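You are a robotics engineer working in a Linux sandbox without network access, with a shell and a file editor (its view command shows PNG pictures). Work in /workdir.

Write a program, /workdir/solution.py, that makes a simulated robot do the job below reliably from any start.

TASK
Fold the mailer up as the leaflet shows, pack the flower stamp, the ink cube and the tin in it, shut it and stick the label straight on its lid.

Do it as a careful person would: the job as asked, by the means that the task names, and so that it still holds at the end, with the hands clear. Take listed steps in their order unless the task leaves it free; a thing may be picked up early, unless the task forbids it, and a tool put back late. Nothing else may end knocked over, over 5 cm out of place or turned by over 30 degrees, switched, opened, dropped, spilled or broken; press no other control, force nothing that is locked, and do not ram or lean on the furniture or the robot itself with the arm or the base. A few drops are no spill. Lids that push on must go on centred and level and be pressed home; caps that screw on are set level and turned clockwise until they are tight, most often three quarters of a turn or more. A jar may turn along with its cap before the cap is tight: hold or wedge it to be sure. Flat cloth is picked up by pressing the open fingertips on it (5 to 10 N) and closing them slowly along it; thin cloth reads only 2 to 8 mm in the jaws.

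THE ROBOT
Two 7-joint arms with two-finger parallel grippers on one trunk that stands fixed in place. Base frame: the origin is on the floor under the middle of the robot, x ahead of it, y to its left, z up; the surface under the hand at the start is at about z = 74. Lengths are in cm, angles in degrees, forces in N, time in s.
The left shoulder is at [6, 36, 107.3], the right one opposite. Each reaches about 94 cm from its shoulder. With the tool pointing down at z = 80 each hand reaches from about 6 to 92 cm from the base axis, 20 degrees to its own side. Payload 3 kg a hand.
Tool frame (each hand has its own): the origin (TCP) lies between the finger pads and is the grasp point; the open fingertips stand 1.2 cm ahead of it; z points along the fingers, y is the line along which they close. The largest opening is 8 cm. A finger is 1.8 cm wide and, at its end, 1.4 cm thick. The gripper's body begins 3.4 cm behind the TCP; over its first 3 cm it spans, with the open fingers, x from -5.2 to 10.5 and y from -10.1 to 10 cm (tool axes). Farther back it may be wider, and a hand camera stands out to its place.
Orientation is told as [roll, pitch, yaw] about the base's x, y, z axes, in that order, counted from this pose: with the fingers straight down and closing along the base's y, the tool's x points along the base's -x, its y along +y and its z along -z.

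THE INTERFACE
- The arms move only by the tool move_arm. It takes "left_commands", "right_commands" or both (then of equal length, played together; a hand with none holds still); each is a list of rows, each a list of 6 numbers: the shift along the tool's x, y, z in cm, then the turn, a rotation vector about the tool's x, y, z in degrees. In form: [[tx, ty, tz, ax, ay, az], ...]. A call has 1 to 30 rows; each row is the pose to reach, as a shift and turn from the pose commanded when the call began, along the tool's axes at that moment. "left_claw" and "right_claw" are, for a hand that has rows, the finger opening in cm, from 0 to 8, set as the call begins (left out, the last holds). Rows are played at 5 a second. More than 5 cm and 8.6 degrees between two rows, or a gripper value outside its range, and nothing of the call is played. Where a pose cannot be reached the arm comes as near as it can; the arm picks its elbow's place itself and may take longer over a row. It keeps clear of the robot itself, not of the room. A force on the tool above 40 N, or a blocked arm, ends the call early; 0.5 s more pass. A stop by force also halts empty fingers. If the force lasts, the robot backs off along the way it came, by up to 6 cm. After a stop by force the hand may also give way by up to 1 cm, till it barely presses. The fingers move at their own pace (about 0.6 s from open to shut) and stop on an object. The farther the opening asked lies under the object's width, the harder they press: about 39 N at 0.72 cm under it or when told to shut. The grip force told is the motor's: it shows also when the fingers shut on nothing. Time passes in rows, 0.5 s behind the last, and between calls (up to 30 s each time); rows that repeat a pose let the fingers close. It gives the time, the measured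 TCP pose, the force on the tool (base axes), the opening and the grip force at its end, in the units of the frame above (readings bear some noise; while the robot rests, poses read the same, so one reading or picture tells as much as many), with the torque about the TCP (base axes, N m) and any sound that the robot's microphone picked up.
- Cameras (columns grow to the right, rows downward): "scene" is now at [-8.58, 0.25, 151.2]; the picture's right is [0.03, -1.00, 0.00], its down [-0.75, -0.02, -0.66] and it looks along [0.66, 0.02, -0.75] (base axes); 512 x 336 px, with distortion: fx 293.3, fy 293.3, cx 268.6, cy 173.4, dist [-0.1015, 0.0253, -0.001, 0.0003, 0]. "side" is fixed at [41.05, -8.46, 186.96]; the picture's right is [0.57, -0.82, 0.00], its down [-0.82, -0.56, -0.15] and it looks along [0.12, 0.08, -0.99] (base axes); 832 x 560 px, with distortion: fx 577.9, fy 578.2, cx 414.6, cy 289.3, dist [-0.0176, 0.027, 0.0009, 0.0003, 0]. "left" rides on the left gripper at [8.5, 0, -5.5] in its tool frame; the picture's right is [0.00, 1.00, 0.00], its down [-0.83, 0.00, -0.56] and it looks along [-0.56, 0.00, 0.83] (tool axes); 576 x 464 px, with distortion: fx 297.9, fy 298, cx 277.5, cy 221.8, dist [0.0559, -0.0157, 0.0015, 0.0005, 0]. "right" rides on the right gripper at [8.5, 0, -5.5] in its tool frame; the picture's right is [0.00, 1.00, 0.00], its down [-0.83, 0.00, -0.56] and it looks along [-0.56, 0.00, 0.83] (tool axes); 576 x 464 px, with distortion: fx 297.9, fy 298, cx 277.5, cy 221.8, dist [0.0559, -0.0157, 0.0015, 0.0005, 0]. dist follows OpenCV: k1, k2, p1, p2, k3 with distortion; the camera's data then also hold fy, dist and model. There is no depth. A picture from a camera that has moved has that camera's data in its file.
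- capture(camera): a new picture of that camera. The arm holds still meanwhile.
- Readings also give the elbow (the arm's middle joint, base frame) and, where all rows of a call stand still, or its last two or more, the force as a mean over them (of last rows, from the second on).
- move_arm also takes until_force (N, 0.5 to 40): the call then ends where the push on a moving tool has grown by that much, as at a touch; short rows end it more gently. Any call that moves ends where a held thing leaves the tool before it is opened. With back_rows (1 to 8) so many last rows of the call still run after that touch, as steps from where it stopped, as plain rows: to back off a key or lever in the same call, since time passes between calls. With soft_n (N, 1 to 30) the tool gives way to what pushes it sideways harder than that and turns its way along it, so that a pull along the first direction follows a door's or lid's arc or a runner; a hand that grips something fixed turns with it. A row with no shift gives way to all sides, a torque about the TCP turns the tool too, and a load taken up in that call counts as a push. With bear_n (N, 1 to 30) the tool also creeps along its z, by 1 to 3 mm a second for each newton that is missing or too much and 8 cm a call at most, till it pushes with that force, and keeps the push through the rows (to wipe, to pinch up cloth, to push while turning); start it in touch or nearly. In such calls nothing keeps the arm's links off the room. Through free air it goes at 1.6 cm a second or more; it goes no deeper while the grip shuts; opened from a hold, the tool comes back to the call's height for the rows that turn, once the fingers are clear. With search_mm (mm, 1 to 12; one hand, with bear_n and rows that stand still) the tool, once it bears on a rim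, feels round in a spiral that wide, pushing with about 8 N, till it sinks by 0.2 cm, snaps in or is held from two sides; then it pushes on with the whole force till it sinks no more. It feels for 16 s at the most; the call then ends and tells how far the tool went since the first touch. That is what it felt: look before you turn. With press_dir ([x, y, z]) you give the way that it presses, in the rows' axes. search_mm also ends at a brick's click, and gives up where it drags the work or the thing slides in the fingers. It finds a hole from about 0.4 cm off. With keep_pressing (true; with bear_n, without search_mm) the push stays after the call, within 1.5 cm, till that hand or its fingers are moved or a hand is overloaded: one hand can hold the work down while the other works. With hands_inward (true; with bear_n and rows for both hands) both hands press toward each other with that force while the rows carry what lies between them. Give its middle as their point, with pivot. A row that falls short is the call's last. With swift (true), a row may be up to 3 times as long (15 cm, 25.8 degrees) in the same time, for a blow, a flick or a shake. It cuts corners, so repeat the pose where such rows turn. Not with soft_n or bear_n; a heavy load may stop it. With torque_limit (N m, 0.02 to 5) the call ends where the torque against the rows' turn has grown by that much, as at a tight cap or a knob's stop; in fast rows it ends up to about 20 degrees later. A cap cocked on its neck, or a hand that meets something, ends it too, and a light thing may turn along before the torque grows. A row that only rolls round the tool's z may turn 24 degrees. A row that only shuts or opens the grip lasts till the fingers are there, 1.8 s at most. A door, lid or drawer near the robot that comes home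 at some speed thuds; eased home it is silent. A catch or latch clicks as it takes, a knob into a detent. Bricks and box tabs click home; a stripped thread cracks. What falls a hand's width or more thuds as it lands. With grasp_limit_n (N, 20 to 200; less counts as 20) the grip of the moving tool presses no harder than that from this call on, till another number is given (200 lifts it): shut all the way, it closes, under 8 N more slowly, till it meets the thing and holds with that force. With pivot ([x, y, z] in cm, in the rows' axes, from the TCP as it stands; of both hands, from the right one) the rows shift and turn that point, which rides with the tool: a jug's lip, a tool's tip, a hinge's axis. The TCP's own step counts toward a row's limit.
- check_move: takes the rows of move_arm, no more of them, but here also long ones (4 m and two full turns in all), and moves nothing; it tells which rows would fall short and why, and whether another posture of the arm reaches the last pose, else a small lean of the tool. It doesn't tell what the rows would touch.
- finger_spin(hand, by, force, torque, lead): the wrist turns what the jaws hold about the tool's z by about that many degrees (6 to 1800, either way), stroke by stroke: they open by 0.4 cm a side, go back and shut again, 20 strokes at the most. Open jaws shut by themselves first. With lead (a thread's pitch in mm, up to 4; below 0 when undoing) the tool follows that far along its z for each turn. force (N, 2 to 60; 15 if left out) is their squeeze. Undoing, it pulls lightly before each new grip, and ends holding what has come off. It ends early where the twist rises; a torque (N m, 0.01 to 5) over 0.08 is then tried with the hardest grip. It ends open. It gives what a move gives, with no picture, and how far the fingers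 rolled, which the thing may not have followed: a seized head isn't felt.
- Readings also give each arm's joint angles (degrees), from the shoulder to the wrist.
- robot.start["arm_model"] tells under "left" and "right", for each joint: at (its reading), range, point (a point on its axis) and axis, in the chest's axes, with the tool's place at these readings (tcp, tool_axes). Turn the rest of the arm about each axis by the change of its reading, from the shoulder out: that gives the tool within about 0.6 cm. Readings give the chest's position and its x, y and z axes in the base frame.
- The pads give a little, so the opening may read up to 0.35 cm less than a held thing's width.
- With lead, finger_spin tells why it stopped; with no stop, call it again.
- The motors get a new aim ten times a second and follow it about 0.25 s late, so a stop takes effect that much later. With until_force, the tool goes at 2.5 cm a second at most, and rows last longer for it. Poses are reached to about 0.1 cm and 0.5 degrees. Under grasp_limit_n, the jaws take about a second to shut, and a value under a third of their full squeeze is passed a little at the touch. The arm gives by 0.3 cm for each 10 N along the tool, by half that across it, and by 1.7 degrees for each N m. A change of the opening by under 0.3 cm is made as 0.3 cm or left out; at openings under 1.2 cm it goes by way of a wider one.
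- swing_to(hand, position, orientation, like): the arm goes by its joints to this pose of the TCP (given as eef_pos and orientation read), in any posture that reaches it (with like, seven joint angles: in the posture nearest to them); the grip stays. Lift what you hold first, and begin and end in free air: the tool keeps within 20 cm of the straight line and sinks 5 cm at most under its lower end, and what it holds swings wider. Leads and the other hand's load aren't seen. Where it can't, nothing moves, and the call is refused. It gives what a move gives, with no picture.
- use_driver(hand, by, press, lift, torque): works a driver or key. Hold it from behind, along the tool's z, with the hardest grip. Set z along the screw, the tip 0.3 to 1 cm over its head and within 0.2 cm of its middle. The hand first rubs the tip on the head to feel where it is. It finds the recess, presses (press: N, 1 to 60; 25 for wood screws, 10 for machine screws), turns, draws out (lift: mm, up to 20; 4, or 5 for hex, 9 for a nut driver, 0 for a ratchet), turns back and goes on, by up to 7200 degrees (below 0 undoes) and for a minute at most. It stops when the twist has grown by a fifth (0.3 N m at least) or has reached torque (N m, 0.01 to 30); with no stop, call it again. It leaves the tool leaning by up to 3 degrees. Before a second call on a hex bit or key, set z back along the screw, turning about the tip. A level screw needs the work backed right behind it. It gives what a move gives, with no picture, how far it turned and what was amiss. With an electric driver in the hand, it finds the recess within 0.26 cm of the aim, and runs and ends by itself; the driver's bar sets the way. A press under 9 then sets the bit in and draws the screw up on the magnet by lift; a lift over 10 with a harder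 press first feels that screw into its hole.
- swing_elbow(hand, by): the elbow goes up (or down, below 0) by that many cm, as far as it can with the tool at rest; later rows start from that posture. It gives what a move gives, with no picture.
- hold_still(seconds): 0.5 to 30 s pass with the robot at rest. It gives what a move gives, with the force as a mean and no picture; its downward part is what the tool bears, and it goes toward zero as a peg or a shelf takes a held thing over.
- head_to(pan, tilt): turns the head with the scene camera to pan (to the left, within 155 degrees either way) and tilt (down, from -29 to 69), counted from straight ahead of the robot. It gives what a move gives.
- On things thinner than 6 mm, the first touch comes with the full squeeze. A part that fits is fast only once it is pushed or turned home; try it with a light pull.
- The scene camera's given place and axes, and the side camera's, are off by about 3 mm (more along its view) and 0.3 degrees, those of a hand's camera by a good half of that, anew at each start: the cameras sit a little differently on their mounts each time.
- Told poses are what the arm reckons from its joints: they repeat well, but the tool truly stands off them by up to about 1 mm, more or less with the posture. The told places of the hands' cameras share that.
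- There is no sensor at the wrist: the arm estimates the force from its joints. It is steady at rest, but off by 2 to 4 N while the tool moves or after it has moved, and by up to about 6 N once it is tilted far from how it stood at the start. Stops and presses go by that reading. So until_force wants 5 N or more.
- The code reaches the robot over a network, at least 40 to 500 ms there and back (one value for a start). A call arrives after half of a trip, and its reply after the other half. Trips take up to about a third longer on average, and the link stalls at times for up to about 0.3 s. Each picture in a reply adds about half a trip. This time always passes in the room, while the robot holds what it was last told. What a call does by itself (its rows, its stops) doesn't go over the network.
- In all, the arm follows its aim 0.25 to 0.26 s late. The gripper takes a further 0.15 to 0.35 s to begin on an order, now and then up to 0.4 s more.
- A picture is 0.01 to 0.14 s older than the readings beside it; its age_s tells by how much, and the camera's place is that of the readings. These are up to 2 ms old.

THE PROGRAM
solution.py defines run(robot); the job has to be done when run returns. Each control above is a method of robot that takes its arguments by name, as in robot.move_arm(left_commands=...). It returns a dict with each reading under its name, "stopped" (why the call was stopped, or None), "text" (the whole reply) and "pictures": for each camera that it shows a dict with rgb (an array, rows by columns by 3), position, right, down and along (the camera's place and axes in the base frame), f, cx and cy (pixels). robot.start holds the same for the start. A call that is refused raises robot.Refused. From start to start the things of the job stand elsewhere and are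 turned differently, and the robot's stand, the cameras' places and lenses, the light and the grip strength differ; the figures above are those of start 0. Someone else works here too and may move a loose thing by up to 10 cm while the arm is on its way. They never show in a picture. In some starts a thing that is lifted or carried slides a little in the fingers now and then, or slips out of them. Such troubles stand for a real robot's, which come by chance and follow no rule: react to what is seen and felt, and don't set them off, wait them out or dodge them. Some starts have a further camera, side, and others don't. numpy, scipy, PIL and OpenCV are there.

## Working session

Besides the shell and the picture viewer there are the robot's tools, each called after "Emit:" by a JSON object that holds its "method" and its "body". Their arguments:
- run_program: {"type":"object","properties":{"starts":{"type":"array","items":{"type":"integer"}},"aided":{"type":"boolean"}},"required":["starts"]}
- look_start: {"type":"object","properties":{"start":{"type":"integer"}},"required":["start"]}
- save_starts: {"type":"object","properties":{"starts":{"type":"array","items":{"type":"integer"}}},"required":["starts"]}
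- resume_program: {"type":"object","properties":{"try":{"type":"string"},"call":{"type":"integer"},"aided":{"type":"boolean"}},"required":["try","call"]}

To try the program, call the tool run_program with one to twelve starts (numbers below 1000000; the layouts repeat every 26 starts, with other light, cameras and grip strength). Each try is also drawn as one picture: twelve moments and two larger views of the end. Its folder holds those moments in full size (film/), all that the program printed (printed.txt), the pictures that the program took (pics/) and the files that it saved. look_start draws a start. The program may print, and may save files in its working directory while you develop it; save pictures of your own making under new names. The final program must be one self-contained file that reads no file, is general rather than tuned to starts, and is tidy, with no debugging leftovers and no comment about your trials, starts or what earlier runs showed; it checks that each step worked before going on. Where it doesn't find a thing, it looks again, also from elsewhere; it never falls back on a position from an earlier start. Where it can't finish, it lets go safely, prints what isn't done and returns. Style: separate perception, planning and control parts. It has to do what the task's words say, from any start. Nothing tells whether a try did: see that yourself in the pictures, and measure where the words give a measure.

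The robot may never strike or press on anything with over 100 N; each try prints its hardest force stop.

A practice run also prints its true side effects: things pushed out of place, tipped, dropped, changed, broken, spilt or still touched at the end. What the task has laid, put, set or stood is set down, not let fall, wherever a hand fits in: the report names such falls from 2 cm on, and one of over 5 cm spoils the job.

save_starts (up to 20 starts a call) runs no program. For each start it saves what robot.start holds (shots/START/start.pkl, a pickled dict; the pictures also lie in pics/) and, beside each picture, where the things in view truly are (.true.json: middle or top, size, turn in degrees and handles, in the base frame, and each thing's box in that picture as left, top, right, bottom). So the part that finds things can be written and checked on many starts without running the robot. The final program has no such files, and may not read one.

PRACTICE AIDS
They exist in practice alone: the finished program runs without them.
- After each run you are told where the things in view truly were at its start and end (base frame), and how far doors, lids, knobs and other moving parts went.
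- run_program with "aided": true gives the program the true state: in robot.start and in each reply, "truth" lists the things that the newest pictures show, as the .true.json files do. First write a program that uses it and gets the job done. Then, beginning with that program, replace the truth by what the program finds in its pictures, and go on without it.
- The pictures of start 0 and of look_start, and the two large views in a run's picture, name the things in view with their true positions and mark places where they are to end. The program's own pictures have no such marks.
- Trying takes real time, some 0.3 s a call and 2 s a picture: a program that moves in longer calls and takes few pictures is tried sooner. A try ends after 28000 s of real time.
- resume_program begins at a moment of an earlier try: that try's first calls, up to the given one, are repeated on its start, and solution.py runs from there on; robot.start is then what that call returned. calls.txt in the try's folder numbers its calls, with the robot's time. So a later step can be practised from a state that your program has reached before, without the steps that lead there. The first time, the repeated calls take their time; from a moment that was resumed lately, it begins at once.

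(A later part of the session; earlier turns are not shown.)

```bash
cd /workdir && cat src/a_geo.py src/b_blank.py
```

```text
import re
from collections import namedtuple
from contextlib import suppress

import numpy as np
import cv2
from scipy.optimize import least_squares
from scipy.spatial.transform import Rotation
import pickle, traceback  #DEV
np.set_printoptions(precision=2, suppress=True, linewidth=200)  #DEV
_log = open('log.txt', 'w'); _print = print  #DEV
def print(*a): _print(*a, file=_log, flush=True)  #DEV


class Trouble(Exception):
    """A step could not be done."""


# ---------------------------------------------------------------------------
# Geometry
# ---------------------------------------------------------------------------

X, Y, Z = np.eye(3)
TOOL_DOWN = np.diag([-1.0, 1.0, -1.0])
OUTWARD = {'left': 1.0, 'right': -1.0}      # along the base's y
OTHER = {'left': 'right', 'right': 'left'}
SHOULDER = {'left': np.array([6.0, 36.0]), 'right': np.array([6.0, -36.0])}
TIP = 1.2                   # from the TCP to the fingertips
PALM = 3.4                  # from the TCP back to the gripper's body
FINGER = 0.9                # half a finger's width
THICK = 1.4                 # a finger's thickness at its end


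def vec(*v):
    return np.array(v, float)


def unit(v):
    return np.asarray(v, float) / np.linalg.norm(v)


def turn(axis, degrees):
    return Rotation.from_rotvec(unit(axis) * np.radians(degrees)).as_matrix()


def heading(v):
    return np.degrees(np.arctan2(v[1], v[0]))


def wrapped(degrees, middle=0.0, period=360.0):
    return (degrees - middle + period / 2) % period - period / 2 + middle


def steps(a, b, most):
    """Evenly spaced values after a, up to b."""
    return np.linspace(a, b, int(np.ceil(abs(b - a) / most)) + 1)[1:]


class Pose:
    def __init__(self, p=(0, 0, 0), R=None):
        self.p = np.array(p, float)
        self.R = np.eye(3) if R is None else R

    def __matmul__(self, other):
        if isinstance(other, Pose):
            return Pose(self.p + self.R @ other.p, self.R @ other.R)
        return np.asarray(other, float) @ self.R.T + self.p

    def inverse(self):
        return Pose(-self.R.T @ self.p, self.R.T)

    def shifted(self, v):
        return Pose(self.p + v, self.R)

    def backed(self, distance):
        return self.shifted(-distance * self.R[:, 2])

    def turned(self, point, axis, degrees):
        G = turn(axis, degrees)
        return Pose(point + G @ (self.p - point), G @ self.R)

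    def near(self, other, distance, degrees):
        return np.linalg.norm(self.p - other.p) < distance and abs(wrapped(self.yaw - other.yaw)) < degrees

    @property
    def yaw(self):
        return heading(self.R[:, 0])


def flat_pose(x, y, z, yaw):
    return Pose((x, y, z), turn(Z, yaw))


def tool(point, camera, lean=(0, 0), at=(0, 0, 0)):
    """Tool pose with its fingers down and its camera toward `camera`, leant by `lean` (degrees
    toward x and y) and placed so that the tool's point `at` lies on `point`."""
    R = turn(Z, heading(camera) - 180) @ TOOL_DOWN
    R = Rotation.from_rotvec(np.radians([-lean[1], lean[0], 0])).as_matrix() @ R
    return Pose(np.asarray(point, float) - R @ np.asarray(at, float), R)


def standing(pose, opening, height):
    """The pose, raised or lowered till the lowest corner of its fingertips is at that height."""
    corners = [(x, y, TIP) for x in (-FINGER, FINGER) for y in (-opening / 2 - THICK, opening / 2 + THICK)]
    return pose.shifted((height - (pose @ corners)[:, 2].min()) * Z)


def lean_of(R):
    """The rotation vector by which a tool leans from pointing down."""
    axis = np.cross(-Z, R[:, 2])
    size = np.linalg.norm(axis)
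    return axis / max(size, 1e-9) * np.arctan2(size, -R[2, 2])


def lean_and_yaw(R, hand):
    """Splits a tool's turn into a lean and a yaw within that wrist's range."""
    lean = lean_of(R)
    upright = Rotation.from_rotvec(-lean).as_matrix() @ R @ TOOL_DOWN
    return lean, wrapped(heading(upright[:, 0]), -90 * OUTWARD[hand])


def righted(pose, share):
    """The pose with that share of its lean taken out."""
    return Pose(pose.p, Rotation.from_rotvec(-share * lean_of(pose.R)).as_matrix() @ pose.R)


def turn_between(a, b, hand):
    """Lean and yaw at a, and their changes on the way to b."""
    (lean_a, yaw_a), (lean_b, yaw_b) = lean_and_yaw(a.R, hand), lean_and_yaw(b.R, hand)
    short_way = wrapped(yaw_b - yaw_a)
    return lean_a, yaw_a, lean_b - lean_a, short_way if abs(short_way) < 20 else yaw_b - yaw_a


def between(a, b, share, hand):
    lean, yaw, more_lean, more_yaw = turn_between(a, b, hand)
    R = Rotation.from_rotvec(lean + more_lean * share).as_matrix() @ turn(Z, yaw + more_yaw * share) @ TOOL_DOWN
    return Pose(a.p + (b.p - a.p) * share, R)


def rows_needed(a, b, hand, step, swing):
    _, _, more_lean, more_yaw = turn_between(a, b, hand)
    angle = 1.05 * np.hypot(np.degrees(np.linalg.norm(more_lean)), more_yaw)
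    return max(1, int(np.ceil(max(np.linalg.norm(b.p - a.p) / step, angle / swing) - 1e-6)))


# ---------------------------------------------------------------------------
# The blank. Its frame: origin under the middle of the base, x to the right, y toward the lid.
# ---------------------------------------------------------------------------

CARD = 0.15                 # thickness
DEPTH = 5.85                # from the middle to the front and back creases
WIDTH = 8.58                # from the middle to the side creases
HEIGHT = 6.2
SIDE_TOP = 6.37             # the top of a finished side wall
FRONT = 6.12                # the front wall's height
TUCK = 5.76                 # the tuck flap's length
EAR_X, WING_X = 8.35, 7.74
FLAP_EDGE = 21.35
FRONT_CREASE, BACK_CREASE = vec(0, -DEPTH, CARD / 2), vec(0, DEPTH, CARD / 2)


def make_panels():
    """name -> (parent, point on the crease, axis of folding, outline on the flat blank)"""
    def mirrored(outline):
        return [(-x, y) for x, y in outline[::-1]]

    def whole(half):
        return half + mirrored(half)

    panels = {
        'base': (None, None, None, whole([(WIDTH, -DEPTH), (WIDTH, DEPTH)])),
        'front': ('base', (0, -DEPTH), (-1, 0),
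                  whole([(0.5, -11.1), (0.95, -11.55), (1.05, -11.97), (EAR_X, -11.97), (EAR_X, -DEPTH)])),
        'back': ('base', (0, DEPTH), (1, 0), whole([(EAR_X, DEPTH), (EAR_X, 12.05)])),
        'lid': ('back', (0, 12.05), (1, 0), whole([(WING_X, 12.05), (WING_X, 23.51)])),
        'tuck': ('lid', (0, 23.51), (1, 0),
                 whole([(7.38, 23.51), (7.38, 26.9), (7.1, 28.05), (6.3, 28.95), (5.1, 29.27)]))}
    ear = [(EAR_X, 5.97), (13.5, 5.97), (13.8, 6.3), (13.8, 10.2), (11.2, 11.7), (EAR_X, 11.9)]
    side = {
        'outer': ('base', WIDTH, [(WIDTH, -5.9), (14.8, -5.9), (14.8, 5.9), (WIDTH, 5.9)]),
        'top': ('outer', 14.8, [(14.8, -5.62), (15.27, -5.62), (15.27, 5.62), (14.8, 5.62)]),
        'inner': ('top', 15.27, [(15.27, -5.62), (21.35, -5.28), (21.35, 5.28), (15.27, 5.62)]),
        'front ear': ('front', EAR_X, [(x, -y) for x, y in ear[::-1]]),
        'back ear': ('back', EAR_X, ear),
        'wing': ('lid', WING_X, [(WING_X, 12.2), (9.0, 12.55), (10.5, 13.45), (12.0, 15.0), (13.2, 17.15),
                                 (13.2, 21.1), (WING_X, 23.05)])}
    for hand, sign in (('right', 1), ('left', -1)):
        for name, (parent, x, outline) in side.items():
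            panels[f'{hand} {name}'] = (f'{hand} {parent}' if parent in side else parent, (sign * x, 0), (0, -sign),
                                        outline if sign > 0 else mirrored(outline))
    return panels


PANELS = make_panels()


def panel_poses(angles):
    poses = {'base': Pose()}
    for name, (parent, point, axis, _) in PANELS.items():
        if parent:
            poses[name] = poses[parent] @ Pose().turned(vec(*point, CARD / 2), vec(*axis, 0), angles.get(name, 0.0))
    return poses


def panel_outlines(angles):
    return {name: pose @ [(x, y, CARD / 2) for x, y in PANELS[name][3]] for name, pose in panel_poses(angles).items()}


def on_panel(angles, name, x, y, inside=0.0):
    """Where a point of the flat blank, `inside` over a panel's middle plane, is with these folds."""
    return panel_poses(angles)[name] @ vec(x, y, CARD / 2 + inside)
```

```bash
cd /workdir && for s in 134 140 151; do echo "--- $s"; W=400 ./L2 072 $s "fold_side('right')" | sed -n '/ears done/,$p' | head -34 | sed -E 's/ (Lt|Li|Lo|B|F|Lfe|Lbe|Rfe|Rbe)=[0-9]+//g; s/ q=.*//' | cut -c1-170; done
```

```text
--- 134
471 ears done: (46.0,0.5,0.1 -89 0)
   mismatch [0.025, 0.025]
   look 17 err [-0.    0.08] 0.1/87/90/94
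   swung 476.7 r None [-88  58 101 143 -62  71  53] [-88  56 101 143 -60  70  52]
   squeeze -0.25 h0.03 z0.04 P-1 Z1
   >> 486.2 c191 ['stopped in row 4 (right hand):  40 N ; ']
   squeeze 0.00 h0.02 z0.00 P-0 Z0
   squeeze 0.25 h0.05 z0.04 P1 Z0
   squeeze 0.50 h0.04 z0.07 P3 Z1
   squeeze 0.75 h0.00 z0.01 P7 Z1
494 edge beyond 0.40 floor 0.03: (46.0,1.8,1.9 -89 13) Ro=-5 Rt=-4 Ri=-4 | r p=[22.21 -0.95  1.24] F=[ 8.2 -0.4  1.4] w=0.0 H=19
499 64: (46.0,1.8,1.7 -89 11) Ro=53 Rt=-13 Ri=-42 | r p=[18.71 -0.98  6.62] F=[3.9 1.1 0.1] w=0.0 H=19
501 behind: (45.9,1.8,1.7 -89 11) Rt=-2 Ri=-20 | r p=[22.82 -1.06  2.06] F=[0.8 2.5 1.7] w=0.0 H=19
507 over, felt -0.31: (45.9,2.3,1.2 -89 7) Ro=104 Rt=-2 Ri=-108 | r p=[12.92 -0.98  5.17] F=[4.  1.2 1. ] w=0.0 H=20
509 inner up: (45.9,2.3,1.0 -89 6) Ro=104 Ri=-60 | r p=[18.14 -1.07  9.65] F=[0.8 1.2 0.2] w=0.0 H=19
   TROUBLE ['persist', 'attempt', 'raise_by_inner_wall', 'pinch_inner_wall', '<run_path>.Trouble: the inner wall is not where it should be'] [[-64, 85, 61, 143, -117, 31,
   mismatch [0.029, 0.029, 0.029, 0.03]
   look 18 err [-0.    0.13] 0.4/84 Ri=-52/-54 Ro=55/104
   RETRY the right side did not rise
532 wall held: (45.7,6.6,0.1 -87 0) | l p=[-8.36 -3.75  7.89] F=[-1.2  1.9 20.3] w=0.0
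543 pinched: (45.7,6.7,0.1 -86 0) Ro=27 Rt=6 Ri=15 | r p=[16.97 -0.97  5.98] F=[2.4 1.6 2. ] w=0.2 H=22
549 unbent: (45.7,6.6,0.1 -87 0) Ro=5 Rt=8 Ri=87 | r p=[14.56 -1.01  4.45] F=[-1.3  0.4  1.1] w=0.18 H=21
556 88: (45.7,6.6,0.1 -86 0) Ro=88 Ri=19 | r p=[ 7.68 -0.98 10.42] F=[2.1 1.6 2.8] w=0.18 H=21
561 free: (45.7,6.6,0.1 -86 0) Ri=31 | r p=[17.44 -0.87 13.34] F=[0.6 1.6 0.4] w=4.78 H=21
567 raised 90: (45.8,7.0,0.1 -86 0) Ro=85 Ri=32 | r p=[ 7.71 -0.89  8.71] F=[ 4.5  0.5 18.7] w=4.88 H=21
570 upright: (45.8,6.9,0.1 -86 0) Ro=86 Rt=4 Ri=62 | r p=[ 6.32 -0.94  6.29] F=[0.4 1.4 1.5] w=5.1 H=20
572 down: (45.8,6.9,0.1 -86 0) Ro=86 Rt=6 Ri=72 | r p=[ 6.23 -0.97  5.09] F=[-0.5  2.3  1.8] w=5.1 H=21
579 rolled: (45.8,6.9,0.1 -86 0) Ro=62 Rt=-15 Ri=124 | r p=[ 8.66 -0.93  3.61] F=[9.6 1.4 2. ] w=3.82 H=20
584 pressed: (45.8,6.9,0.1 -86 0) Ro=62 Rt=-16 Ri=127 | r p=[ 8.65 -0.89  3.39] F=[13.7 -2.1 19.6] w=3.72 H=20
590 rocked 6: (45.8,6.9,0.1 -86 0) Ro=62 Rt=-9 Ri=123 | r p=[ 8.65 -0.88  3.31] F=[ 4.6  1.5 11.4] w=3.65 H=20
592 rocked -6: (45.8,6.9,0.1 -86 0) Ro=60 Rt=-14 Ri=127 | r p=[ 8.8  -0.87  3.33] F=[15.5  0.6 15.9] w=3.67 H=20
594 squeezed: (45.8,6.9,0.1 -86 0) Ro=60 Rt=-15 Ri=127 | r p=[ 8.71 -0.87  3.35] F=[13.   0.9 12.3] w=3.68 H=20
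603 rocked 8: (45.8,6.9,0.1 -86 0) Ro=63 Rt=-8 Ri=122 | r p=[ 8.58 -0.88  3.31] F=[ 1.5  2.8 12.3] w=3.67 H=20
605 rocked -8: (45.8,6.9,0.1 -86 0) Ro=60 Rt=-15 Ri=127 | r p=[ 8.73 -0.89  3.34] F=[14.8 -0.1 14.2] w=3.67 H=20
--- 140
454 ears done: (47.0,1.0,0.1 -88 0)
   mismatch [0.023, 0.023]
   look 17 err [-0.08 -0.  ] 0.4/87/91/95
   swung 460.6 r None [-87  58 101 143 -62  71  52] [-87  57 101 143 -60  70  51]
   squeeze -0.25 h0.01 z0.05 P-0 Z0
   squeeze 0.00 h-0.01 z0.01 P1 Z2
   squeeze 0.25 h0.01 z0.04 P5 Z1
   squeeze 0.40 h-0.00 z0.04 P7 Z1
   squeeze 0.55 h-0.01 z0.02 P11 Z2
474 edge beyond 0.20 floor 0.01: (47.0,1.1,0.1 -88 0) | r p=[22.56 -0.86  1.24] F=[11.6  0.1  1.1] w=0.0 H=22
479 64: (47.1,1.1,0.1 -88 0) | r p=[18.82 -0.96  6.56] F=[ 0.1  0.1 -1.6] w=0.0 H=22
481 behind: (47.1,1.1,0.1 -88 0) | r p=[23.01 -0.99  2.09] F=[-0.3  0.2  1.3] w=0.0 H=22
487 over, felt 0.04: (47.1,1.1,0.1 -88 0) | r p=[13.08 -1.02  5.29] F=[ 0.8  0.2 -0.1] w=0.0 H=22
489 inner up: (47.1,1.1,0.1 -88 0) | r p=[18.03 -1.08  9.75] F=[-0.7  0.2 -1.2] w=0.0 H=21
497 pinched: (47.1,1.1,0.1 -88 0) | r p=[15.21 -0.97  5.5 ] F=[ 0.6 -0.9 -0.3] w=0.0 H=21
   TROUBLE ['persist', 'attempt', 'raise_by_inner_wall', 'pinch_inner_wall', '<run_path>.Trouble: the inner wall is not in the jaws'] [[-66, 82, 65, 145, -112, 32, 9], [-
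   mismatch [0.028, 0.028, 0.028, 0.028]
   look 18 err [-0.14  0.02] 0.4/87 Ri=2/-0 Ro=-1/0
   RETRY the right side did not rise
514 wall held: (47.1,1.1,0.1 -88 0) | l p=[-8.33 -3.77  7.87] F=[-2.1 -0.3 20.2] w=0.0
   squeeze -0.25 h0.05 z0.06 P0 Z-0
   squeeze 0.00 h0.02 z0.06 P1 Z0
   squeeze 0.25 h-0.01 z0.06 P5 Z1
   squeeze 0.40 h-0.04 z0.04 P9 Z4
528 edge beyond 0.05 floor -0.01: (47.0,1.1,0.1 -87 0) | r p=[22.65 -0.89  1.27] F=[8.7 0.4 3.9] w=0.0 H=20
534 64: (47.0,1.2,0.1 -87 0) Rt=6 Ri=59 | r p=[19.15 -0.94  6.76] F=[4.3 0.4 6. ] w=0.0 H=20
536 behind: (47.0,1.2,0.1 -87 0) Ri=28 | r p=[23.19 -1.    2.13] F=[ 0.6 -0.7 -0.1] w=0.0 H=20
542 over, felt 0.13: (47.1,1.2,0.1 -87 0) Ro=4 Rt=10 Ri=122 | r p=[13.25 -0.99  5.23] F=[ 1.1 -0.7  1.3] w=0.0 H=20
544 inner up: (47.1,1.2,0.1 -87 0) Ri=67 | r p=[18.09 -1.01  9.63] F=[-1.3 -0.  -0.6] w=0.0 H=20
552 pinched: (47.1,1.2,0.1 -87 0) Rt=3 Ri=87 | r p=[15.22 -0.97  5.49] F=[-0.6 -1.3  0. ] w=0.18 H=20
559 88: (47.1,1.2,0.1 -87 0) Ro=87 Rt=-4 Ri=25 | r p=[ 7.23 -1.04 11.84] F=[ 2.  -3.6  9.9] w=0.18 H=22
   off r c232 [-0.05  0.11  0.41] 0.5 [-29  54  75 123 -67  77  80]
563 free: (47.1,1.2,0.1 -87 0) Ri=55 | r p=[17.47 -0.99 13.31] F=[-1.1  0.2  0. ] w=4.75 H=21
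569 raised 90: (47.1,1.2,0.1 -87 0) Rt=2 Ri=65 | r p=[ 7.52 -0.95  7.88] F=[ 1.5  0.8 -1.7] w=5.07 H=20
--- 151
438 ears done: (46.9,9.1,0.1 -89 0)
   mismatch [0.023, 0.031]
   look 17 err [ 0.11 -0.  ] -0.1/87/90/94
   swung 444.1 r None [-73  58  99 139 -62  72  63] [-74  55  99 139 -60  69  62]
   squeeze -0.25 h0.04 z0.09 P-1 Z-1
   squeeze 0.00 h-0.00 z0.03 P-1 Z0
   squeeze 0.25 h-0.00 z0.02 P2 Z1
   squeeze 0.50 h0.01 z0.02 P7 Z2
   squeeze 0.65 h0.02 z0.02 P9 Z3
458 edge beyond 0.30 floor 0.03: (47.0,9.1,0.1 -89 0) | r p=[22.46 -0.94  1.23] F=[8.2 0.5 1.4] w=0.0 H=21
462 64: (47.0,9.2,0.1 -89 0) | r p=[18.71 -0.96  6.6 ] F=[-2.2 -1.2  0.1] w=0.0 H=21
464 behind: (47.0,9.2,0.1 -89 0) | r p=[22.88 -1.1   2.11] F=[-1.8 -1.6  0.8] w=0.0 H=21
470 over, felt -0.06: (47.0,9.2,0.1 -89 0) | r p=[13.03 -1.06  5.26] F=[ 1.5 -0.6 -1.5] w=0.0 H=21
472 inner up: (47.0,9.1,0.1 -89 0) | r p=[18.13 -1.09  9.71] F=[ 0.   0.1 -2.4] w=0.0 H=21
479 pinched: (47.0,9.1,0.1 -89 0) | r p=[15.25 -1.1   5.51] F=[-0.2 -0.4 -1.8] w=0.0 H=21
   TROUBLE ['persist', 'attempt', 'raise_by_inner_wall', 'pinch_inner_wall', '<run_path>.Trouble: the inner wall is not in the jaws'] [[-78, 74, 62, 150, -103, 24, -5], [
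   mismatch [0.023, 0.023, 0.023, 0.023]
   look 18 err [ 0.13 -0.02] 0.4/87 Ri=4/-0 Ro=-3/0
   RETRY the right side did not rise
496 wall held: (47.0,9.2,0.1 -89 0) | l p=[-8.32 -3.89  7.86] F=[ 1.7  2.1 20.8] w=0.0
   squeeze -0.25 h0.06 z0.08 P-1 Z-0
   squeeze 0.00 h0.02 z0.01 P-1 Z1
   squeeze 0.25 h0.04 z0.02 P-0 Z-1
   squeeze 0.50 h0.05 z0.02 P7 Z1
510 edge beyond 0.15 floor 0.08: (47.0,9.2,0.1 -89 0) | r p=[22.42 -0.9   1.25] F=[ 7.1 -0.5  0.1] w=0.0 H=20
514 64: (47.0,9.3,0.1 -89 0) Rt=8 Ri=57 | r p=[18.94 -0.92  6.76] F=[2.3 3.  3.2] w=0.0 H=20
516 behind: (47.0,9.3,0.1 -89 0) Ri=26 | r p=[23.04 -1.09  2.01] F=[-0.2  2.3  0.4] w=0.0 H=20
522 over, felt -0.10: (47.0,9.3,0.1 -89 0) Ro=2 Rt=10 Ri=122 | r p=[13.13 -1.07  5.13] F=[-1.3  1.7 -1. ] w=0.0 H=20
524 inner up: (47.0,9.3,0.1 -89 0) Ri=66 | r p=[18.26 -1.08  9.67] F=[ 2.1  1.4 -1.9] w=0.0 H=21
532 pinched: (47.0,9.3,0.1 -89 0) Rt=4 Ri=85 | r p=[15.15 -1.05  5.37] F=[ 1.1 -0.   0. ] w=0.18 H=22
539 88: (47.0,9.2,0.1 -89 0) Ro=88 Rt=-3 Ri=24 | r p=[ 7.25 -1.03 11.59] F=[ 0.8 -0.5  5.5] w=0.18 H=22
543 free: (47.0,9.2,0.1 -89 0) Ri=54 | r p=[17.35 -1.07 13.19] F=[-1.8  1.3 -2.2] w=4.82 H=18
548 raised 90: (47.0,9.2,0.1 -89 0) Rt=2 Ri=66 | r p=[ 7.48 -1.1   7.68] F=[ 1.4  0.8 -1.1] w=4.83 H=21
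551 upright: (47.0,9.2,0.1 -89 0) Rt=7 Ri=106 | r p=[ 6.14 -1.05  6.02] F=[1.2 0.3 1.3] w=4.86 H=22
```

```bash
cd /workdir && for r in runs/070_start* runs/072_start*; do grep -B1 -H ">>" $r/log.txt | grep -B1 "stopped in row" | grep -v "^--" | sed -E 's/runs\///; s/\/log.txt//; s/ q=.*//' | cut -c1-150 | awk 'NR<=6'; done | grep -v -E "072_start(138|151|134)" | head -70
```

```text
070_start101-530 pressed: (44.8,17.0,0.1 -89 0) Lo=90 Lt=96 Li=84 Lfe=90 Lbe=90 Ro=90 Rt=63 Ri=111 Rfe=90 Rbe=90 | r p=[ 8.19 -0.87  3.16] F=[ 0.9 -1.
070_start101:   >> 533.9 c233 ['stopped in row 9 (right hand): the held thing left the tool; ']
070_start102-== clear_board call 10
070_start102:   >> 27.9 c17 ['stopped in row 7 (left hand):  40 N ; ']
070_start102-31 board slid [0.  3.8 0. ]: (54.5,-13.1,0.1 -32 0)  | l p=[-27.93  23.23   2.12] F=[-0.3 -2.1  7.6] w=6.0 H=21
070_start102:   >> 32.2 c20 ['stopped in row 1 (right hand):  40 N ; ']
070_start102-   elbow r 75 60.0 62 [ 0.07 -0.02  0.12]
070_start102:   >> 209.4 c99 ['stopped in row 4 (right hand):  40 N ; ']
070_start111-   swung 25.6 r None [ -88   59  101  143  -62   71 -111] [ -88   58  101  143  -61   71 -111]
070_start111:   >> 37.7 c17 ['stopped in row 13 (left hand):  40 N ; ']
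070_start111:   >> 43.8 c20 ['stopped in row 12 (left hand):  40 N ; ']
070_start111-   look 14 err [ 0.03 -0.02] 0.2 B=84/85 Lbe=89/88 Lfe=90/91
070_start111:   >> 330.1 c123 ['stopped in row 11 (left hand):  40 N ; ']
070_start111-450 down: (42.6,1.5,0.1 -89 0) F=86 Lo=89 Lt=8 Li=114 Lfe=91 Lbe=89 | l p=[-6.2  -1.07  5.01] F=[-1.3  1.2 -0.3] w=5.12 H=22
070_start117-   squeeze -0.25 h0.04 z0.07 P-1 Z-1
070_start117:   >> 291.5 c120 ['stopped in row 2 (left hand):  40 N ; ']
070_start117-348 pressed: f~85 b~83 (43.0,6.4,0.2 -90 1) Lo=90 Lt=74 Li=102 Lfe=90 Lbe=90 Ro=-2 | l p=[-8.21 -0.96  3.12] F=[-4.1 -2.  17.9] w=0.97 H=
070_start117:   >> 352.4 c151 ['stopped in row 10 (left hand): the held thing left the tool; ']
070_start117-497 rolled: (50.1,16.5,0.1 -89 0) Lo=90 Lt=88 Li=91 Lfe=90 Lbe=90 Ro=90 Rt=45 Ri=129 Rfe=90 Rbe=90 | r p=[ 8.14 -1.05  3.56] F=[-2.2 -0.8
070_start117:   >> 498.2 c218 ['stopped in row 4 (right hand): the held thing left the tool; ']
070_start120-   swung 50.0 r None [ -76   58   99  140  -62   71 -105] [ -76   57   99  140  -61   71 -105]
070_start120:   >> 61.5 c32 ['stopped in row 12 (left hand):  40 N ; ']
070_start120-541 down: (46.2,17.1,0.1 -90 0) F=89 Lo=90 Lt=92 Li=89 Lfe=90 Ro=90 Rt=8 Ri=114 Rfe=95 Rbe=92 | r p=[ 6.18 -0.99  5.1 ] F=[2.6 2.9 3. ] w
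070_start120:   >> 547.8 c235 ['stopped in row 1 (right hand): the held thing left the tool; ']
070_start120-552 pressed: (46.2,17.0,0.1 -90 0) Lo=90 Lt=92 Li=88 Lfe=90 Lbe=90 Ro=90 Rt=70 Ri=107 Rfe=90 Rbe=90 | r p=[ 8.19 -0.99  3.13] F=[ 4.9 -2.
070_start120:   >> 555.6 c240 ['stopped in row 4 (right hand): the held thing left the tool; ']
070_start123-   swung 51.8 l None [ -83   58  101  142  -62   71 -113] [ -83   58  101  142  -61   71 -113]
070_start123:   >> 64.0 c32 ['stopped in row 14 (right hand):  40 N ; ']
070_start123:   >> 69.9 c35 ['stopped in row 15 (right hand):  40 N ; ']
070_start123-351 inner up: f~69 b~58 (42.3,-1.5,0.1 -88 0) Lo=63 Li=-56 Lfe=93 Lbe=87 | l p=[-18.07  -1.02   9.68] F=[0.7 0.5 0.2] w=0.0 H=22
070_start123:   >> 354.2 c150 ['stopped in row 4 (left hand):  43 N ; ']
070_start123-   look 17 err [ 0.09 -0.08] -0.1 B=60/85 Li=-76/-4 Lo=46/51
070_start79-160 to deep back: (46.7,-3.3,0.1 -88 0) F=85 B=51
070_start79:   >> 169.5 c78 ['stopped in row 3 (right hand):  40 N ; ']
070_start79-329 down: (45.6,-3.1,0.1 -90 0) F=86 Lo=89 Lt=8 Li=115 Lfe=90 Lbe=89 | l p=[-6.14 -0.99  4.97] F=[-2.9  2.2  1.7] w=5.06 H=21
070_start79:   >> 334.2 c146 ['stopped in row 1 (left hand): the held thing left the tool; ']
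070_start79:   >> 334.9 c147 ['stopped in row 1 (left hand): the held thing left the tool; ']
070_start79:   >> 337.1 c149 ['stopped in row 1 (left hand): the held thing left the tool; ']
070_start83-377 pressed: f~83 b~85 (46.4,-11.2,0.1 -89 0) Lo=90 Lt=75 Li=100 Lfe=90 Lbe=90 | l p=[-8.15 -0.9   3.13] F=[-4.2 -0.8 19.2] w=1.0 H=21
070_start83:   >> 382.7 c148 ['stopped in row 13 (left hand): the held thing left the tool; ']
070_start83-556 down: (47.1,-0.8,0.1 -89 0) F=89 Lo=90 Lt=90 Li=91 Lfe=90 Ro=90 Rt=8 Ri=114 Rfe=95 Rbe=93 | r p=[ 6.1  -0.89  5.01] F=[1.  0.5 3. ] w=
070_start83:   >> 563.0 c218 ['stopped in row 1 (right hand): the held thing left the tool; ']
070_start83-570 pressed: (47.1,-0.9,0.1 -89 0) Lo=90 Lt=90 Li=91 Lfe=90 Lbe=90 Ro=90 Rt=64 Ri=111 Rfe=90 Rbe=90 | r p=[ 8.18 -0.93  3.14] F=[ 3.5 -2.4
070_start83:   >> 574.1 c224 ['stopped in row 7 (right hand): the held thing left the tool; ']
070_start86-   off r c89 [-0.16  0.22 -0.14] 0.4 [ -93   67  102  144  -67   78 -130]
070_start86:   >> 197.8 c92 ['stopped in row 3 (right hand):  40 N ; ']
070_start86-405 pressed: f~83 b~85 (46.0,-3.6,0.1 -92 0) Lo=90 Lt=76 Li=100 Lfe=90 Lbe=90 | l p=[-8.13 -0.9   3.06] F=[-3.1 -4.  20.7] w=1.03 H=20
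070_start86:   >> 409.1 c179 ['stopped in row 11 (left hand): the held thing left the tool; ']
070_start87-== clear_board call 10
070_start87:   >> 33.9 c17 ['stopped in row 10 (left hand):  40 N ; ']
070_start87-37 board slid [0.  3.8 0. ]: (43.3,7.6,0.1 -64 0)  | l p=[-24.43  16.79   2.13] F=[ 2. -3.  7.] w=6.01 H=20
070_start87:   >> 39.3 c21 ['stopped in row 2 (right hand):  40 N ; ']
070_start87-432 pressed: f~85 b~85 (45.7,1.9,0.1 -89 0) Lo=90 Lt=75 Li=102 Lfe=90 Lbe=90 | l p=[-8.15 -1.    3.07] F=[-3.8 -3.2 18.8] w=0.94 H=21
070_start87:   >> 436.0 c165 ['stopped in row 7 (left hand): the held thing left the tool; ']
072_start131-   squeeze -0.25 h0.02 z0.04 P1 Z0
072_start131:   >> 318.1 c119 ['stopped in row 4 (left hand):  40 N ; ']
072_start131-556 rolled: (47.1,11.5,0.2 -90 0) Lo=90 Lt=91 Li=90 Lfe=90 Lbe=90 Ro=90 Rt=46 Ri=129 Rfe=90 Rbe=90 | r p=[ 8.19 -1.    3.57] F=[-3.1  0.4
072_start131:   >> 556.5 c218 ['stopped in row 1 (right hand): the held thing left the tool; ']
072_start131-561 pressed: (47.1,11.5,0.1 -90 0) Lo=90 Lt=91 Li=90 Lfe=90 Lbe=90 Ro=90 Rt=75 Ri=100 Rfe=90 Rbe=90 | r p=[ 8.15 -1.03  3.05] F=[ 6.3 -0.
072_start131:   >> 567.2 c222 ['stopped in row 16 (right hand): the held thing left the tool; ']
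072_start132-328 rolled: f~85 b~83 (47.4,-3.2,0.3 -89 0) Lo=90 Lt=48 Li=128 Lfe=90 Lbe=90 Ro=-2 | l p=[-8.08 -1.01  3.41] F=[ 4.4  0.6 -0.1] w=0.91 H=
072_start132:   >> 328.6 c144 ['stopped in row 1 (left hand): the held thing left the tool; ']
072_start132-476 down: (46.1,5.6,0.1 -89 0) F=89 Lo=90 Lt=92 Li=88 Lfe=90 Ro=90 Rt=8 Ri=114 Rfe=95 Rbe=91 | r p=[ 6.05 -1.02  4.99] F=[ 0.4 -1.2  2.7]
072_start132:   >> 481.4 c213 ['stopped in row 1 (right hand): the held thing left the tool; ']
072_start132-486 pressed: (46.1,5.6,0.1 -89 0) Lo=90 Lt=92 Li=88 Lfe=90 Lbe=90 Ro=90 Rt=76 Ri=100 Rfe=90 Rbe=90 | r p=[ 8.12 -1.    3.08] F=[ 0.1 -3.1
072_start132:   >> 490.4 c218 ['stopped in row 9 (right hand): the held thing left the tool; ']
072_start135-565 down: (47.2,-0.5,0.1 -88 0) F=88 Lo=90 Lt=87 Li=92 Lfe=90 Ro=90 Rt=8 Ri=115 Rfe=95 Rbe=92 | r p=[ 6.16 -0.99  5.02] F=[1.3 0.4 1.4] w
072_start135:   >> 573.0 c215 ['stopped in row 1 (right hand): the held thing left the tool; ']
072_start135-578 pressed: (47.1,-0.5,0.1 -89 0) Lo=90 Lt=87 Li=92 Lfe=90 Lbe=90 Ro=90 Rt=76 Ri=100 Rfe=90 Rbe=90 | r p=[ 8.18 -1.01  3.06] F=[ 3.6 -1.
072_start135:   >> 584.0 c220 ['stopped in row 13 (right hand): the held thing left the tool; ']
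```

```bash
cd /workdir && W=400 ./L2 072 138 "== pack" | sed -n '/== move_box/,/to lid/p' | sed -E 's/ (Lt|Li|Lo|B|F|Lfe|Lbe|Rfe|Rbe|Ri|Rt)=[0-9]+//g' | cut -c1-190; echo; W=400 ./L2 072 149 "== pack" | sed -n '1,/to lid/p' | sed -E 's/ (Lt|Li|Lo|B|F|Lfe|Lbe|Rfe|Rbe|Ri|Rt)=[0-9]+//g; s/ q=.*//' | cut -c1-190
```

```text
== move_box('right',job.room.plac call 282
593 wall taken: (47.1,-1.4,0.1 -89 0) | r p=[ 8.26 -1.02  5.8 ] F=[-1.4  1.5  1.4] w=0.62 q=[-42  61  70 132 -79  57  80]
598 slid: (46.6,2.6,0.1 -90 0) | r p=[28.88  1.06 21.96] F=[-2.8 -1.5 -1.1] w=4.0 q=[-84  60 101 142 -62  72  56]
   mismatch [0.063]
   look 30 err [-0.27  0.34] 0.2/89
== fold_wing('right') call 289
608 wall held: (46.6,2.6,0.1 -90 0) | l p=[-8.29 -3.8   7.89] F=[-0.5  1.1 20.4] w=0.0 q=[ -70   83   65  147 -111   32    5]
608 to wing: (46.6,2.6,0.1 -90 0) | r p=[29.3   0.99 22.  ] F=[-0.8  0.1  0.6] w=4.0 H=20 q=[-84  59 101 142 -62  72  56]
   swung 612.8 r None [ 13 -10   0 148   0  41  12] [ 12 -10   0 148   0  42  12]
629 wing 155: (46.4,2.5,0.1 -91 0) lid=-4 Rw=168 | r p=[ 4.71  4.04 13.27] F=[-2.7  1.3 -1.7] w=0.0 H=22 q=[ 21  26   0 129 102  67 -65]
637 wing done: (46.4,2.6,0.1 -91 0) Rw=99 | r p=[28.99  1.02 21.93] F=[-4.2  1.3 -1.8] w=0.0 q=[  7  -9   6 148   1  41  11]
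   mismatch [0.098, 0.098]
   look 33 err [-0.27  0.22] 0.7/89 lid=-1/-1 Rw=105/99
== fold_wing('left') call 306
   swung 650.4 r None [-84  58 101 142 -62  71 -17] [-84  57 101 143 -61  70 -17]
   TROUBLE ['persist', '<lambda>', 'sweep_wing', 'hold_wall', 'press_down', '<run_path>.Trouble: the right hand felt nothing under it'] [[-72, 59, 104, 131, -57, 79, -29], [-54, 75, 63, 140,
   mismatch [0.114, 0.139]
   look 36 err [-0.21 -0.09] 0.3/89 Lw=4/-1 lid=17/1
   RETRY the lid's left wing is not folded in
   elbow r 48 60.0 58 [ 0.1  -0.06  0.  ]
680 wall held: (39.0,7.3,0.3 -123 2) Rw=99 | r p=[ 8.41 -3.95  7.76] F=[-1.2 -2.9 18.5] w=0.0 q=[ -29   57   71  150 -136   51  103]
680 to wing: (39.0,7.3,0.3 -123 2) Rw=99 | l p=[-17.04   2.58  28.08] F=[-0.6 -0.7  1. ] w=8.0 H=18 q=[-72  59 105 132 -57  79 -28]
   swung 687.1 l None [  0 -11   0 150   0  41 -33] [ -1 -11   0 150   0  41 -33]
704 wing 155: (39.1,7.3,0.4 -123 3) lid=-4 Lw=166 Rw=99 | l p=[-4.7   4.24 13.24] F=[ 1.1 -2.4 -0.9] w=0.0 H=21 q=[  4  28   7 125  62  82 -64]
712 wing done: (38.8,7.2,0.1 -123 0) Lw=98 Rw=99 | l p=[-29.26  -8.24  21.96] F=[-0.3  0.1  0.9] w=0.0 q=[ -3 -12   3 150   0  41 -33]
   mismatch [0.097, 0.095]
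   look 39 err [-0.22  0.08] 0.6/91 Lw=106/98 lid=-7/-1
== shut_lid call 335
728 wall held: (38.8,7.2,0.4 -123 3) Rw=99 | r p=[ 8.47 -4.08  7.73] F=[ 1.3 -2.4 19.9] w=0.0 q=[ -28   55   70  150 -136   49  105]
728 to lid: (38.8,7.2,0.4 -123 3) Rw=99 | l p=[-15.16  -5.42  27.92] F=[-0.3 -0.5  0.8] w=8.0 H=20 q=[ 14 -24   5 152   2  52 -72]

== pack call 246
605 wall taken: (46.1,6.6,0.1 -89 0) | r p=[ 8.31 -0.93  5.74] F=[ 1.1 -0.8  0.5] w=0.62
611 slid: (46.1,3.6,0.1 -89 0) | r p=[29.05  1.58 21.99] F=[ 0.6 -0.1  1. ] w=4.0
   mismatch [0.045]
   look 21 err [-0.07 -0.02] -0.4/89
611 to flower stamp:tin[-29.6 -13.1   1.7]/0/-17 ink[-27.2  -5.1   1.8]/0/-23 flo[-24.9   2.8   1.8]/0/-13 None 
   see 22 flower stamp (array([0.1, 0.1]), np.float64(0.0)) 
616 hover:tin[-29.6 -13.1   1.7]/0/-17 ink[-27.2  -5.1   1.8]/0/-23 flo[-24.9   2.8   1.8]/0/-13 None  | l p=[-24.89   2.87   5.77] F=[0.9 1.5 1. ] w=7.56
   see 23 flower stamp (array([-0.1,  0. ]), np.float64(4.0)) 
621 gripped:tin[-29.6 -13.1   1.7]/0/-17 ink[-27.2  -5.1   1.8]/0/-23 flo[-24.8   2.8   1.8]/0/-13 None  | l p=[-24.84   2.72   2.8 ] F=[1.4 0.8 0.7] w=4.93
623 beside:tin[-29.6 -13.1   1.7]/0/-17 ink[-27.2  -5.1   1.8]/0/-23 flo[-25.5  -3.4   4.6]/0/0 None  | l p=[-25.5   -3.49   5.63] F=[ 0.6  2.6 -0.1] w=4.93
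   mismatch [0.048]
   look 24 err [-0.06 -0.04] -0.2/89
632 opened:tin[-29.6 -12.9   1.7]/0/-17 ink[-27.2  -5.    1.8]/0/-23 flo[ 2.3 -3.   1.1]/0/0 None  | l p=[ 2.25 -3.07  3.24] F=[ 0.   1.8 -0.2] w=5.91
637 to ink cube:tin[-29.6 -12.9   1.7]/0/-17 ink[-27.2  -5.    1.8]/0/-23 flo[ 2.3 -3.   1.1]/0/0 None 
   see 25 ink cube (array([0.1, 0.2]), np.float64(0.0)) 
642 hover:tin[-29.6 -12.9   1.7]/0/-17 ink[-27.2  -5.    1.8]/0/-23 flo[ 2.3 -3.   1.1]/0/0 None  | l p=[-27.31  -4.86   5.68] F=[ 1.4  3.  -0.3] w=5.91
   see 26 ink cube (array([-0.5,  0.2]), np.float64(0.0)) 
647 gripped:tin[-29.6 -12.9   1.7]/0/-17 ink[-27.1  -5.1   1.8]/0/-23 flo[ 2.3 -3.   1.1]/0/0 None  | l p=[-27.32  -5.45   2.75] F=[ 1.6  3.2 -0.1] w=3.33
649 beside:tin[-29.6 -12.9   1.7]/0/-17 ink[-25.4  -3.1   4.7]/0/0 flo[ 2.3 -3.   1.1]/0/0 None  | l p=[-25.38  -3.52   5.62] F=[0.7 2.  0.4] w=3.33
   mismatch [0.054]
   look 27 err [-0.1   0.07] -0.4/89
   >> 651.7 c277 ['stopped in row 5 (left hand): the held thing left the tool; ']
652 SLIPPED:tin[-29.6 -13.1   1.7]/0/-17 ink[-19.2  -2.7   1.4]/18/-38 flo[ 2.4 -3.1  1.1]/0/0 None  | l p=[-17.17  -3.62   9.68] F=[1.4 2.6 0. ] w=0.0
656 to ink cube:tin[-29.6 -13.1   1.7]/0/-17 ink[-19.2  -2.7   1.4]/18/-38 flo[ 2.4 -3.1  1.1]/0/0 None 
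   see 28 ink cube (array([0.05, 0.02]), np.float64(-1.0)) 
666 wall taken:tin[-29.6 -13.1   1.7]/0/-17 ink[-19.2  -2.7   1.4]/18/-38 flo[ 2.3 -3.   1.1]/0/0 None  | r p=[ 8.38 -0.95  5.73] F=[-0.1 -0.9  1.3] w=0.62
672 slid:tin[-31.6 -17.1   1.7]/0/-17 ink[-21.3  -6.7   1.4]/18/-38 flo[ 2.3 -3.   1.1]/0/0 None  | r p=[29.   -0.33 22.07] F=[ 0.4 -0.   0.3] w=4.03
   mismatch [0.062]
   look 29 err [-0.02  0.08] -0.4/89
675 hover:tin[-31.6 -17.2   1.7]/0/-17 ink[-21.3  -6.8   1.4]/18/-38 flo[ 2.3 -3.   1.1]/0/0 None  | l p=[-21.31  -6.74   4.86] F=[ 1.4  3.  -0.5] w=6.02
   see 30 ink cube (array([-0.35,  0.12]), np.float64(-7.0)) 
679 to ink cube:tin[-31.6 -17.2   1.7]/0/-17 ink[-21.3  -6.8   1.4]/18/-38 flo[ 2.3 -3.   1.1]/0/0 None 
   see 31 ink cube (array([ 0.05, -0.08]), np.float64(-1.0)) 
684 hover:tin[-31.6 -17.2   1.7]/0/-17 ink[-21.3  -6.8   1.4]/18/-38 flo[ 2.3 -3.   1.1]/0/0 None  | l p=[-21.12  -6.7    4.93] F=[0.3 3.  1.6] w=6.02
   see 32 ink cube (array([-0.35,  0.12]), np.float64(-7.0)) 
689 gripped:tin[-31.1 -17.6   1.7]/0/-19 ink[-20.8  -6.5   1.6]/21/-42 flo[ 2.3 -3.   1.1]/0/0 None  | l p=[-21.33  -7.06   2.09] F=[0.9 0.2 7.5] w=3.67
692 beside:tin[-31.1 -17.6   1.7]/0/-19 ink[-25.4  -2.8   5.2]/20/-4 flo[ 2.3 -3.   1.1]/0/0 None  | l p=[-25.42  -3.53   5.75] F=[-0.2  1.7 -0.3] w=3.67
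   mismatch [0.062]
   look 33 err [0.01 0.04] -0.2/89
700 opened:tin[-31.2 -17.4   1.7]/0/-19 ink[-3.1 -2.4  1.1]/0/-5 flo[ 2.2 -3.   1.1]/0/0 None  | l p=[-3.03 -2.99  3.23] F=[-0.1  2.2  1.5] w=4.68
705 to tin:tin[-31.2 -17.4   1.7]/0/-19 ink[-3.1 -2.4  1.1]/0/-5 flo[ 2.2 -3.   1.1]/0/0 None 
   see 34 tin (array([0.2, 0. ]), np.float64(18.0)) 
715 hover:tin[-31.2 -17.4   1.7]/0/-19 ink[-3.1 -2.4  1.1]/0/-5 flo[ 2.2 -3.   1.1]/0/0 None  | l p=[-31.09 -17.03   5.71] F=[ 0.5  1.2 -1.1] w=6.97
   see 35 tin (array([ 0.5, -0.1]), np.float64(18.0)) 
719 gripped:tin[-31.1 -17.4   1.8]/0/-19 ink[-3.1 -2.4  1.1]/0/-5 flo[ 2.2 -3.   1.1]/0/0 None  | l p=[-30.93 -16.67   2.72] F=[1.3 2.  0.9] w=4.26
726 beside:tin[-25.5  -3.    4.6]/12/171 ink[-3.1 -2.4  1.1]/0/-5 flo[ 2.2 -3.   1.1]/0/0 None  | l p=[-25.52  -3.51   5.72] F=[ 0.6  1.6 -0.5] w=4.26
   mismatch [0.063]
   look 36 err [0.02 0.09] -0.5/89
735 opened:tin[-0.8  1.9  1. ]/0/171 ink[-3.1 -2.5  1.1]/0/-5 flo[ 2.3 -3.   1.1]/0/0 None  | l p=[-0.78  1.23  3.45] F=[0.4 1.7 0. ] w=5.24
   mismatch [0.072]
   look 37 err [0.04 0.05] -0.4/89
== move_box('right',job.room.plac call 326
747 wall taken: (50.1,1.7,0.1 -89 0) | r p=[ 8.34 -0.91  5.78] F=[ 1.  -0.5  1.1] w=0.62
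754 slid: (46.1,6.5,0.1 -90 0) | r p=[29.05  2.   22.01] F=[ 0.1 -0.3  0.4] w=4.0
   mismatch [0.06]
   look 38 err [-0.03  0.01] 0.0/89
== fold_wing('right') call 333
   swung 761.2 l None [-98  59 102 144 -61  71 -30] [-99  57 102 144 -61  70 -30]
769 wall held: (46.1,6.5,0.1 -90 0) | l p=[-8.34 -3.9   7.83] F=[-1.9  2.9 19.5] w=0.0
769 to wing: (46.1,6.5,0.1 -90 0) | r p=[29.07  1.85 22.  ] F=[ 0.4 -0.8  0. ] w=4.0 H=20
   swung 774.6 r None [ 17  -8   0 146   0  41  17] [ 17  -8   0 146   0  42  17]
792 wing 155: (45.7,11.8,0.3 -97 2) lid=10 Rw=51 | r p=[ 4.56  4.24 13.38] F=[ 0.8 -1.2 -2.3] w=0.0 H=5
801 wing done: (45.6,11.8,0.1 -99 0) lid=9 Lw=-26 | r p=[28.93  1.97 22.01] F=[ 0.2  0.2 -0.1] w=0.0
   mismatch [0.368, 0.348, 0.197, 0.196]
   look 41 err [ 0.01 -0.05] -1.4/90 lid=22/9 Rw=55/51
   RETRY the lid's right wing is not folded in
824 wall held: (45.6,11.8,0.1 -99 0) lid=9 Lw=-26 | l p=[-8.33 -3.72  7.84] F=[-2.8  0.1 20.3] w=0.0
824 to wing: (45.6,11.8,0.1 -99 0) lid=9 Lw=-26 | r p=[21.71  8.61 28.06] F=[ 1.  -1.6  0.7] w=7.95 H=20
844 wing 155: (45.6,11.7,0.1 -98 0) Rw=168 | r p=[ 4.56  4.19 13.4 ] F=[ 2.2 -3.  -1. ] w=0.0 H=20
852 wing done: (45.6,11.8,0.1 -98 0) Lw=-26 Rw=99 | r p=[28.03  7.59 22.04] F=[0.8 0.  0.7] w=0.0
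   mismatch [0.327, 0.328, 0.16, 0.159]
   look 44 err [-0.03  0.09] -2.7/90 lid=18/8 Rw=100/99
   BAD LOOK
== fold_wing('left') call 367
   swung 871.4 r None [-68  58  98 137 -62  72   3] [-68  56  97 137 -61  70   2]
880 wall held: (45.6,11.8,0.1 -98 0) lid=8 Rw=99 | r p=[ 8.29 -3.77  7.75] F=[-0.5  0.9 20.7] w=0.0
880 to wing: (45.6,11.8,0.1 -98 0) lid=8 Rw=99 | l p=[-17.41   0.53  27.97] F=[0.7 1.7 0.2] w=8.01 H=21
   swung 887.1 l None [ -6 -11   0 149   0  41 -17] [ -7 -11   1 149   0  41 -17]
904 wing 155: (45.6,7.6,0.1 -105 0) lid=14 Lw=98 Rw=138 | l p=[-4.81  4.17 13.46] F=[-7.4  2.1 -0.9] w=0.0 H=9
913 wing done: (44.6,8.3,0.1 -100 0) lid=12 Lw=54 Rw=99 | l p=[-28.95  -3.04  21.97] F=[0.5 1.2 0.5] w=0.0
   mismatch [0.171, 0.156, 0.092, 0.126]
   look 47 err [-0.07  0.06] -0.1/89 Lw=56/54 lid=13/12
   RETRY the lid's left wing is not folded in
934 wall held: (44.5,8.3,0.1 -100 0) lid=12 Rw=99 | r p=[ 8.32 -3.76  7.79] F=[-0.6  1.  19.4] w=0.0
934 to wing: (44.5,8.3,0.1 -100 0) lid=12 Rw=99 | l p=[-20.96   1.27  28.01] F=[0.4 2.4 1.3] w=8.01 H=19
954 wing 155: (44.6,8.3,0.2 -100 0) Lw=168 Rw=99 | l p=[-4.56  4.04 13.47] F=[-3.1 -0.1 -3.7] w=0.0 H=22
962 wing done: (44.5,8.2,0.1 -100 0) Lw=99 Rw=99 | l p=[-29.2   -1.73  21.92] F=[ 0.8  1.1 -0.8] w=0.0
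   mismatch [0.072, 0.073]
   look 50 err [-0.05  0.15] -0.3/90 Lw=102/99 lid=10/9
== shut_lid call 401
980 wall held: (44.5,8.2,0.1 -100 0) lid=9 Rw=99 | r p=[ 8.36 -3.82  7.82] F=[-0.1  0.9 19.4] w=0.0
980 to lid: (44.5,8.2,0.1 -100 0) lid=9 Rw=99 | l p=[-17.59   0.77  28.01] F=[-0.5  1.9 -0.6] w=7.98 H=19
```

```bash
cd /workdir && ls runs/072_start138 | head -8; ls runs/072_start138/film; sed -n '304,318p' runs/072_start138/calls.txt | cut -c1-260; echo; sed -n '333,350p' runs/072_start149/calls.txt | cut -c1-200
```

```text
calls.txt
film
film.png
log.txt
pics
printed.txt
solution.py
states.txt
00_0s.png
01_27s.png
02_75s.png
03_144s.png
04_210s.png
05_327s.png
06_419s.png
07_509s.png
08_575s.png
09_704s.png
10_814s.png
11_866s.png
304 640.0 s capture
305 640.2 s capture
306 640.3 s capture
307 645.2 s move_arm
308 650.4 s swing_to
309 652.6 s move_arm
310 659.2 s move_arm
311 660.0 s move_arm
312 661.1 s move_arm
313 662.7 s move_arm
314 664.8 s move_arm
315 664.9 s capture
316 665.0 s capture
317 665.1 s capture
318 672.0 s move_arm

333 753.8 s capture
334 756.9 s move_arm
335 761.2 s swing_to
336 763.7 s move_arm
337 767.6 s move_arm
338 769.1 s move_arm
339 770.6 s move_arm
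340 774.6 s swing_to
341 778.1 s move_arm
342 784.9 s move_arm
343 791.6 s hold_still
344 793.8 s move_arm
345 797.1 s move_arm
346 798.1 s move_arm
347 800.6 s move_arm
348 803.7 s move_arm
349 804.0 s capture
350 804.4 s capture
```

```bash
cd /workdir && ls runs/072_start138/pics | wc -l; ls runs/072_start138/pics | tail -32 | tr '\n' ' '; cat runs/072_start138/printed.txt | head; cat dev/runmock.py | head -60; ls dev
```

```text
104
345_right.json 345_right.png 354_scene.json 354_scene.png 355_left.json 355_left.png 356_right.json 356_right.png 373_scene.json 373_scene.png 374_left.json 374_left.png 375_right.json 375_right.png 406_scene.json 406_scene.png 407_left.json 407_left.png 408_right.json 408_right.png 429_scene.json 429_scene.png 430_left.json 430_left.png 431_right.json 431_right.png 455_scene.json 455_scene.png 456_left.json 456_left.png 457_right.json 457_right.png import sys, os, pickle; sys.path.insert(0, '/workdir/dev'); os.chdir('/workdir/tmp')
from mock import Mock
from multiprocessing import Pool
SRC = open('/workdir/solution.py').read().replace("open('log.txt', 'w')", "__import__('sys').stdout")
def one(n):
    g = {}; exec(SRC, g)
    m = Mock(n); g['run'](m); return n, f"{n} ({m.T['mailer']['yaw']:.0f}) t={m.t:.0f} " + m.summary(float(os.environ.get('LIM', 2))), m.segs
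if __name__ == '__main__':
    R = Pool(2).map(one, [int(a) for a in sys.argv[1:]] or range(26), 1)
    if os.environ.get('OUT'): pickle.dump({n: g for n, _, g in R}, open(os.environ['OUT'], 'wb'))
    else:
        for r in R: print(r[1])
agg.py
arms.py
cam.py
chk.py
contr.py
e1.py
e2.py
e3.py
e4.py
e5.py
e6.py
fe.py
fitik.py
front.py
grid.py
help.py
lab3.py
lab4.py
lab_ik.py
lab_ik2.py
labmock.py
layouts.py
lib0.py
mis.py
mock.py
model.py
pc.py
plan.py
plan2.py
q.py
regress.py
runmock.py
see.py
show.py
stats.py
sub.py
sweep.py
tilts.py
tones.py
vis.py
x1.py
```

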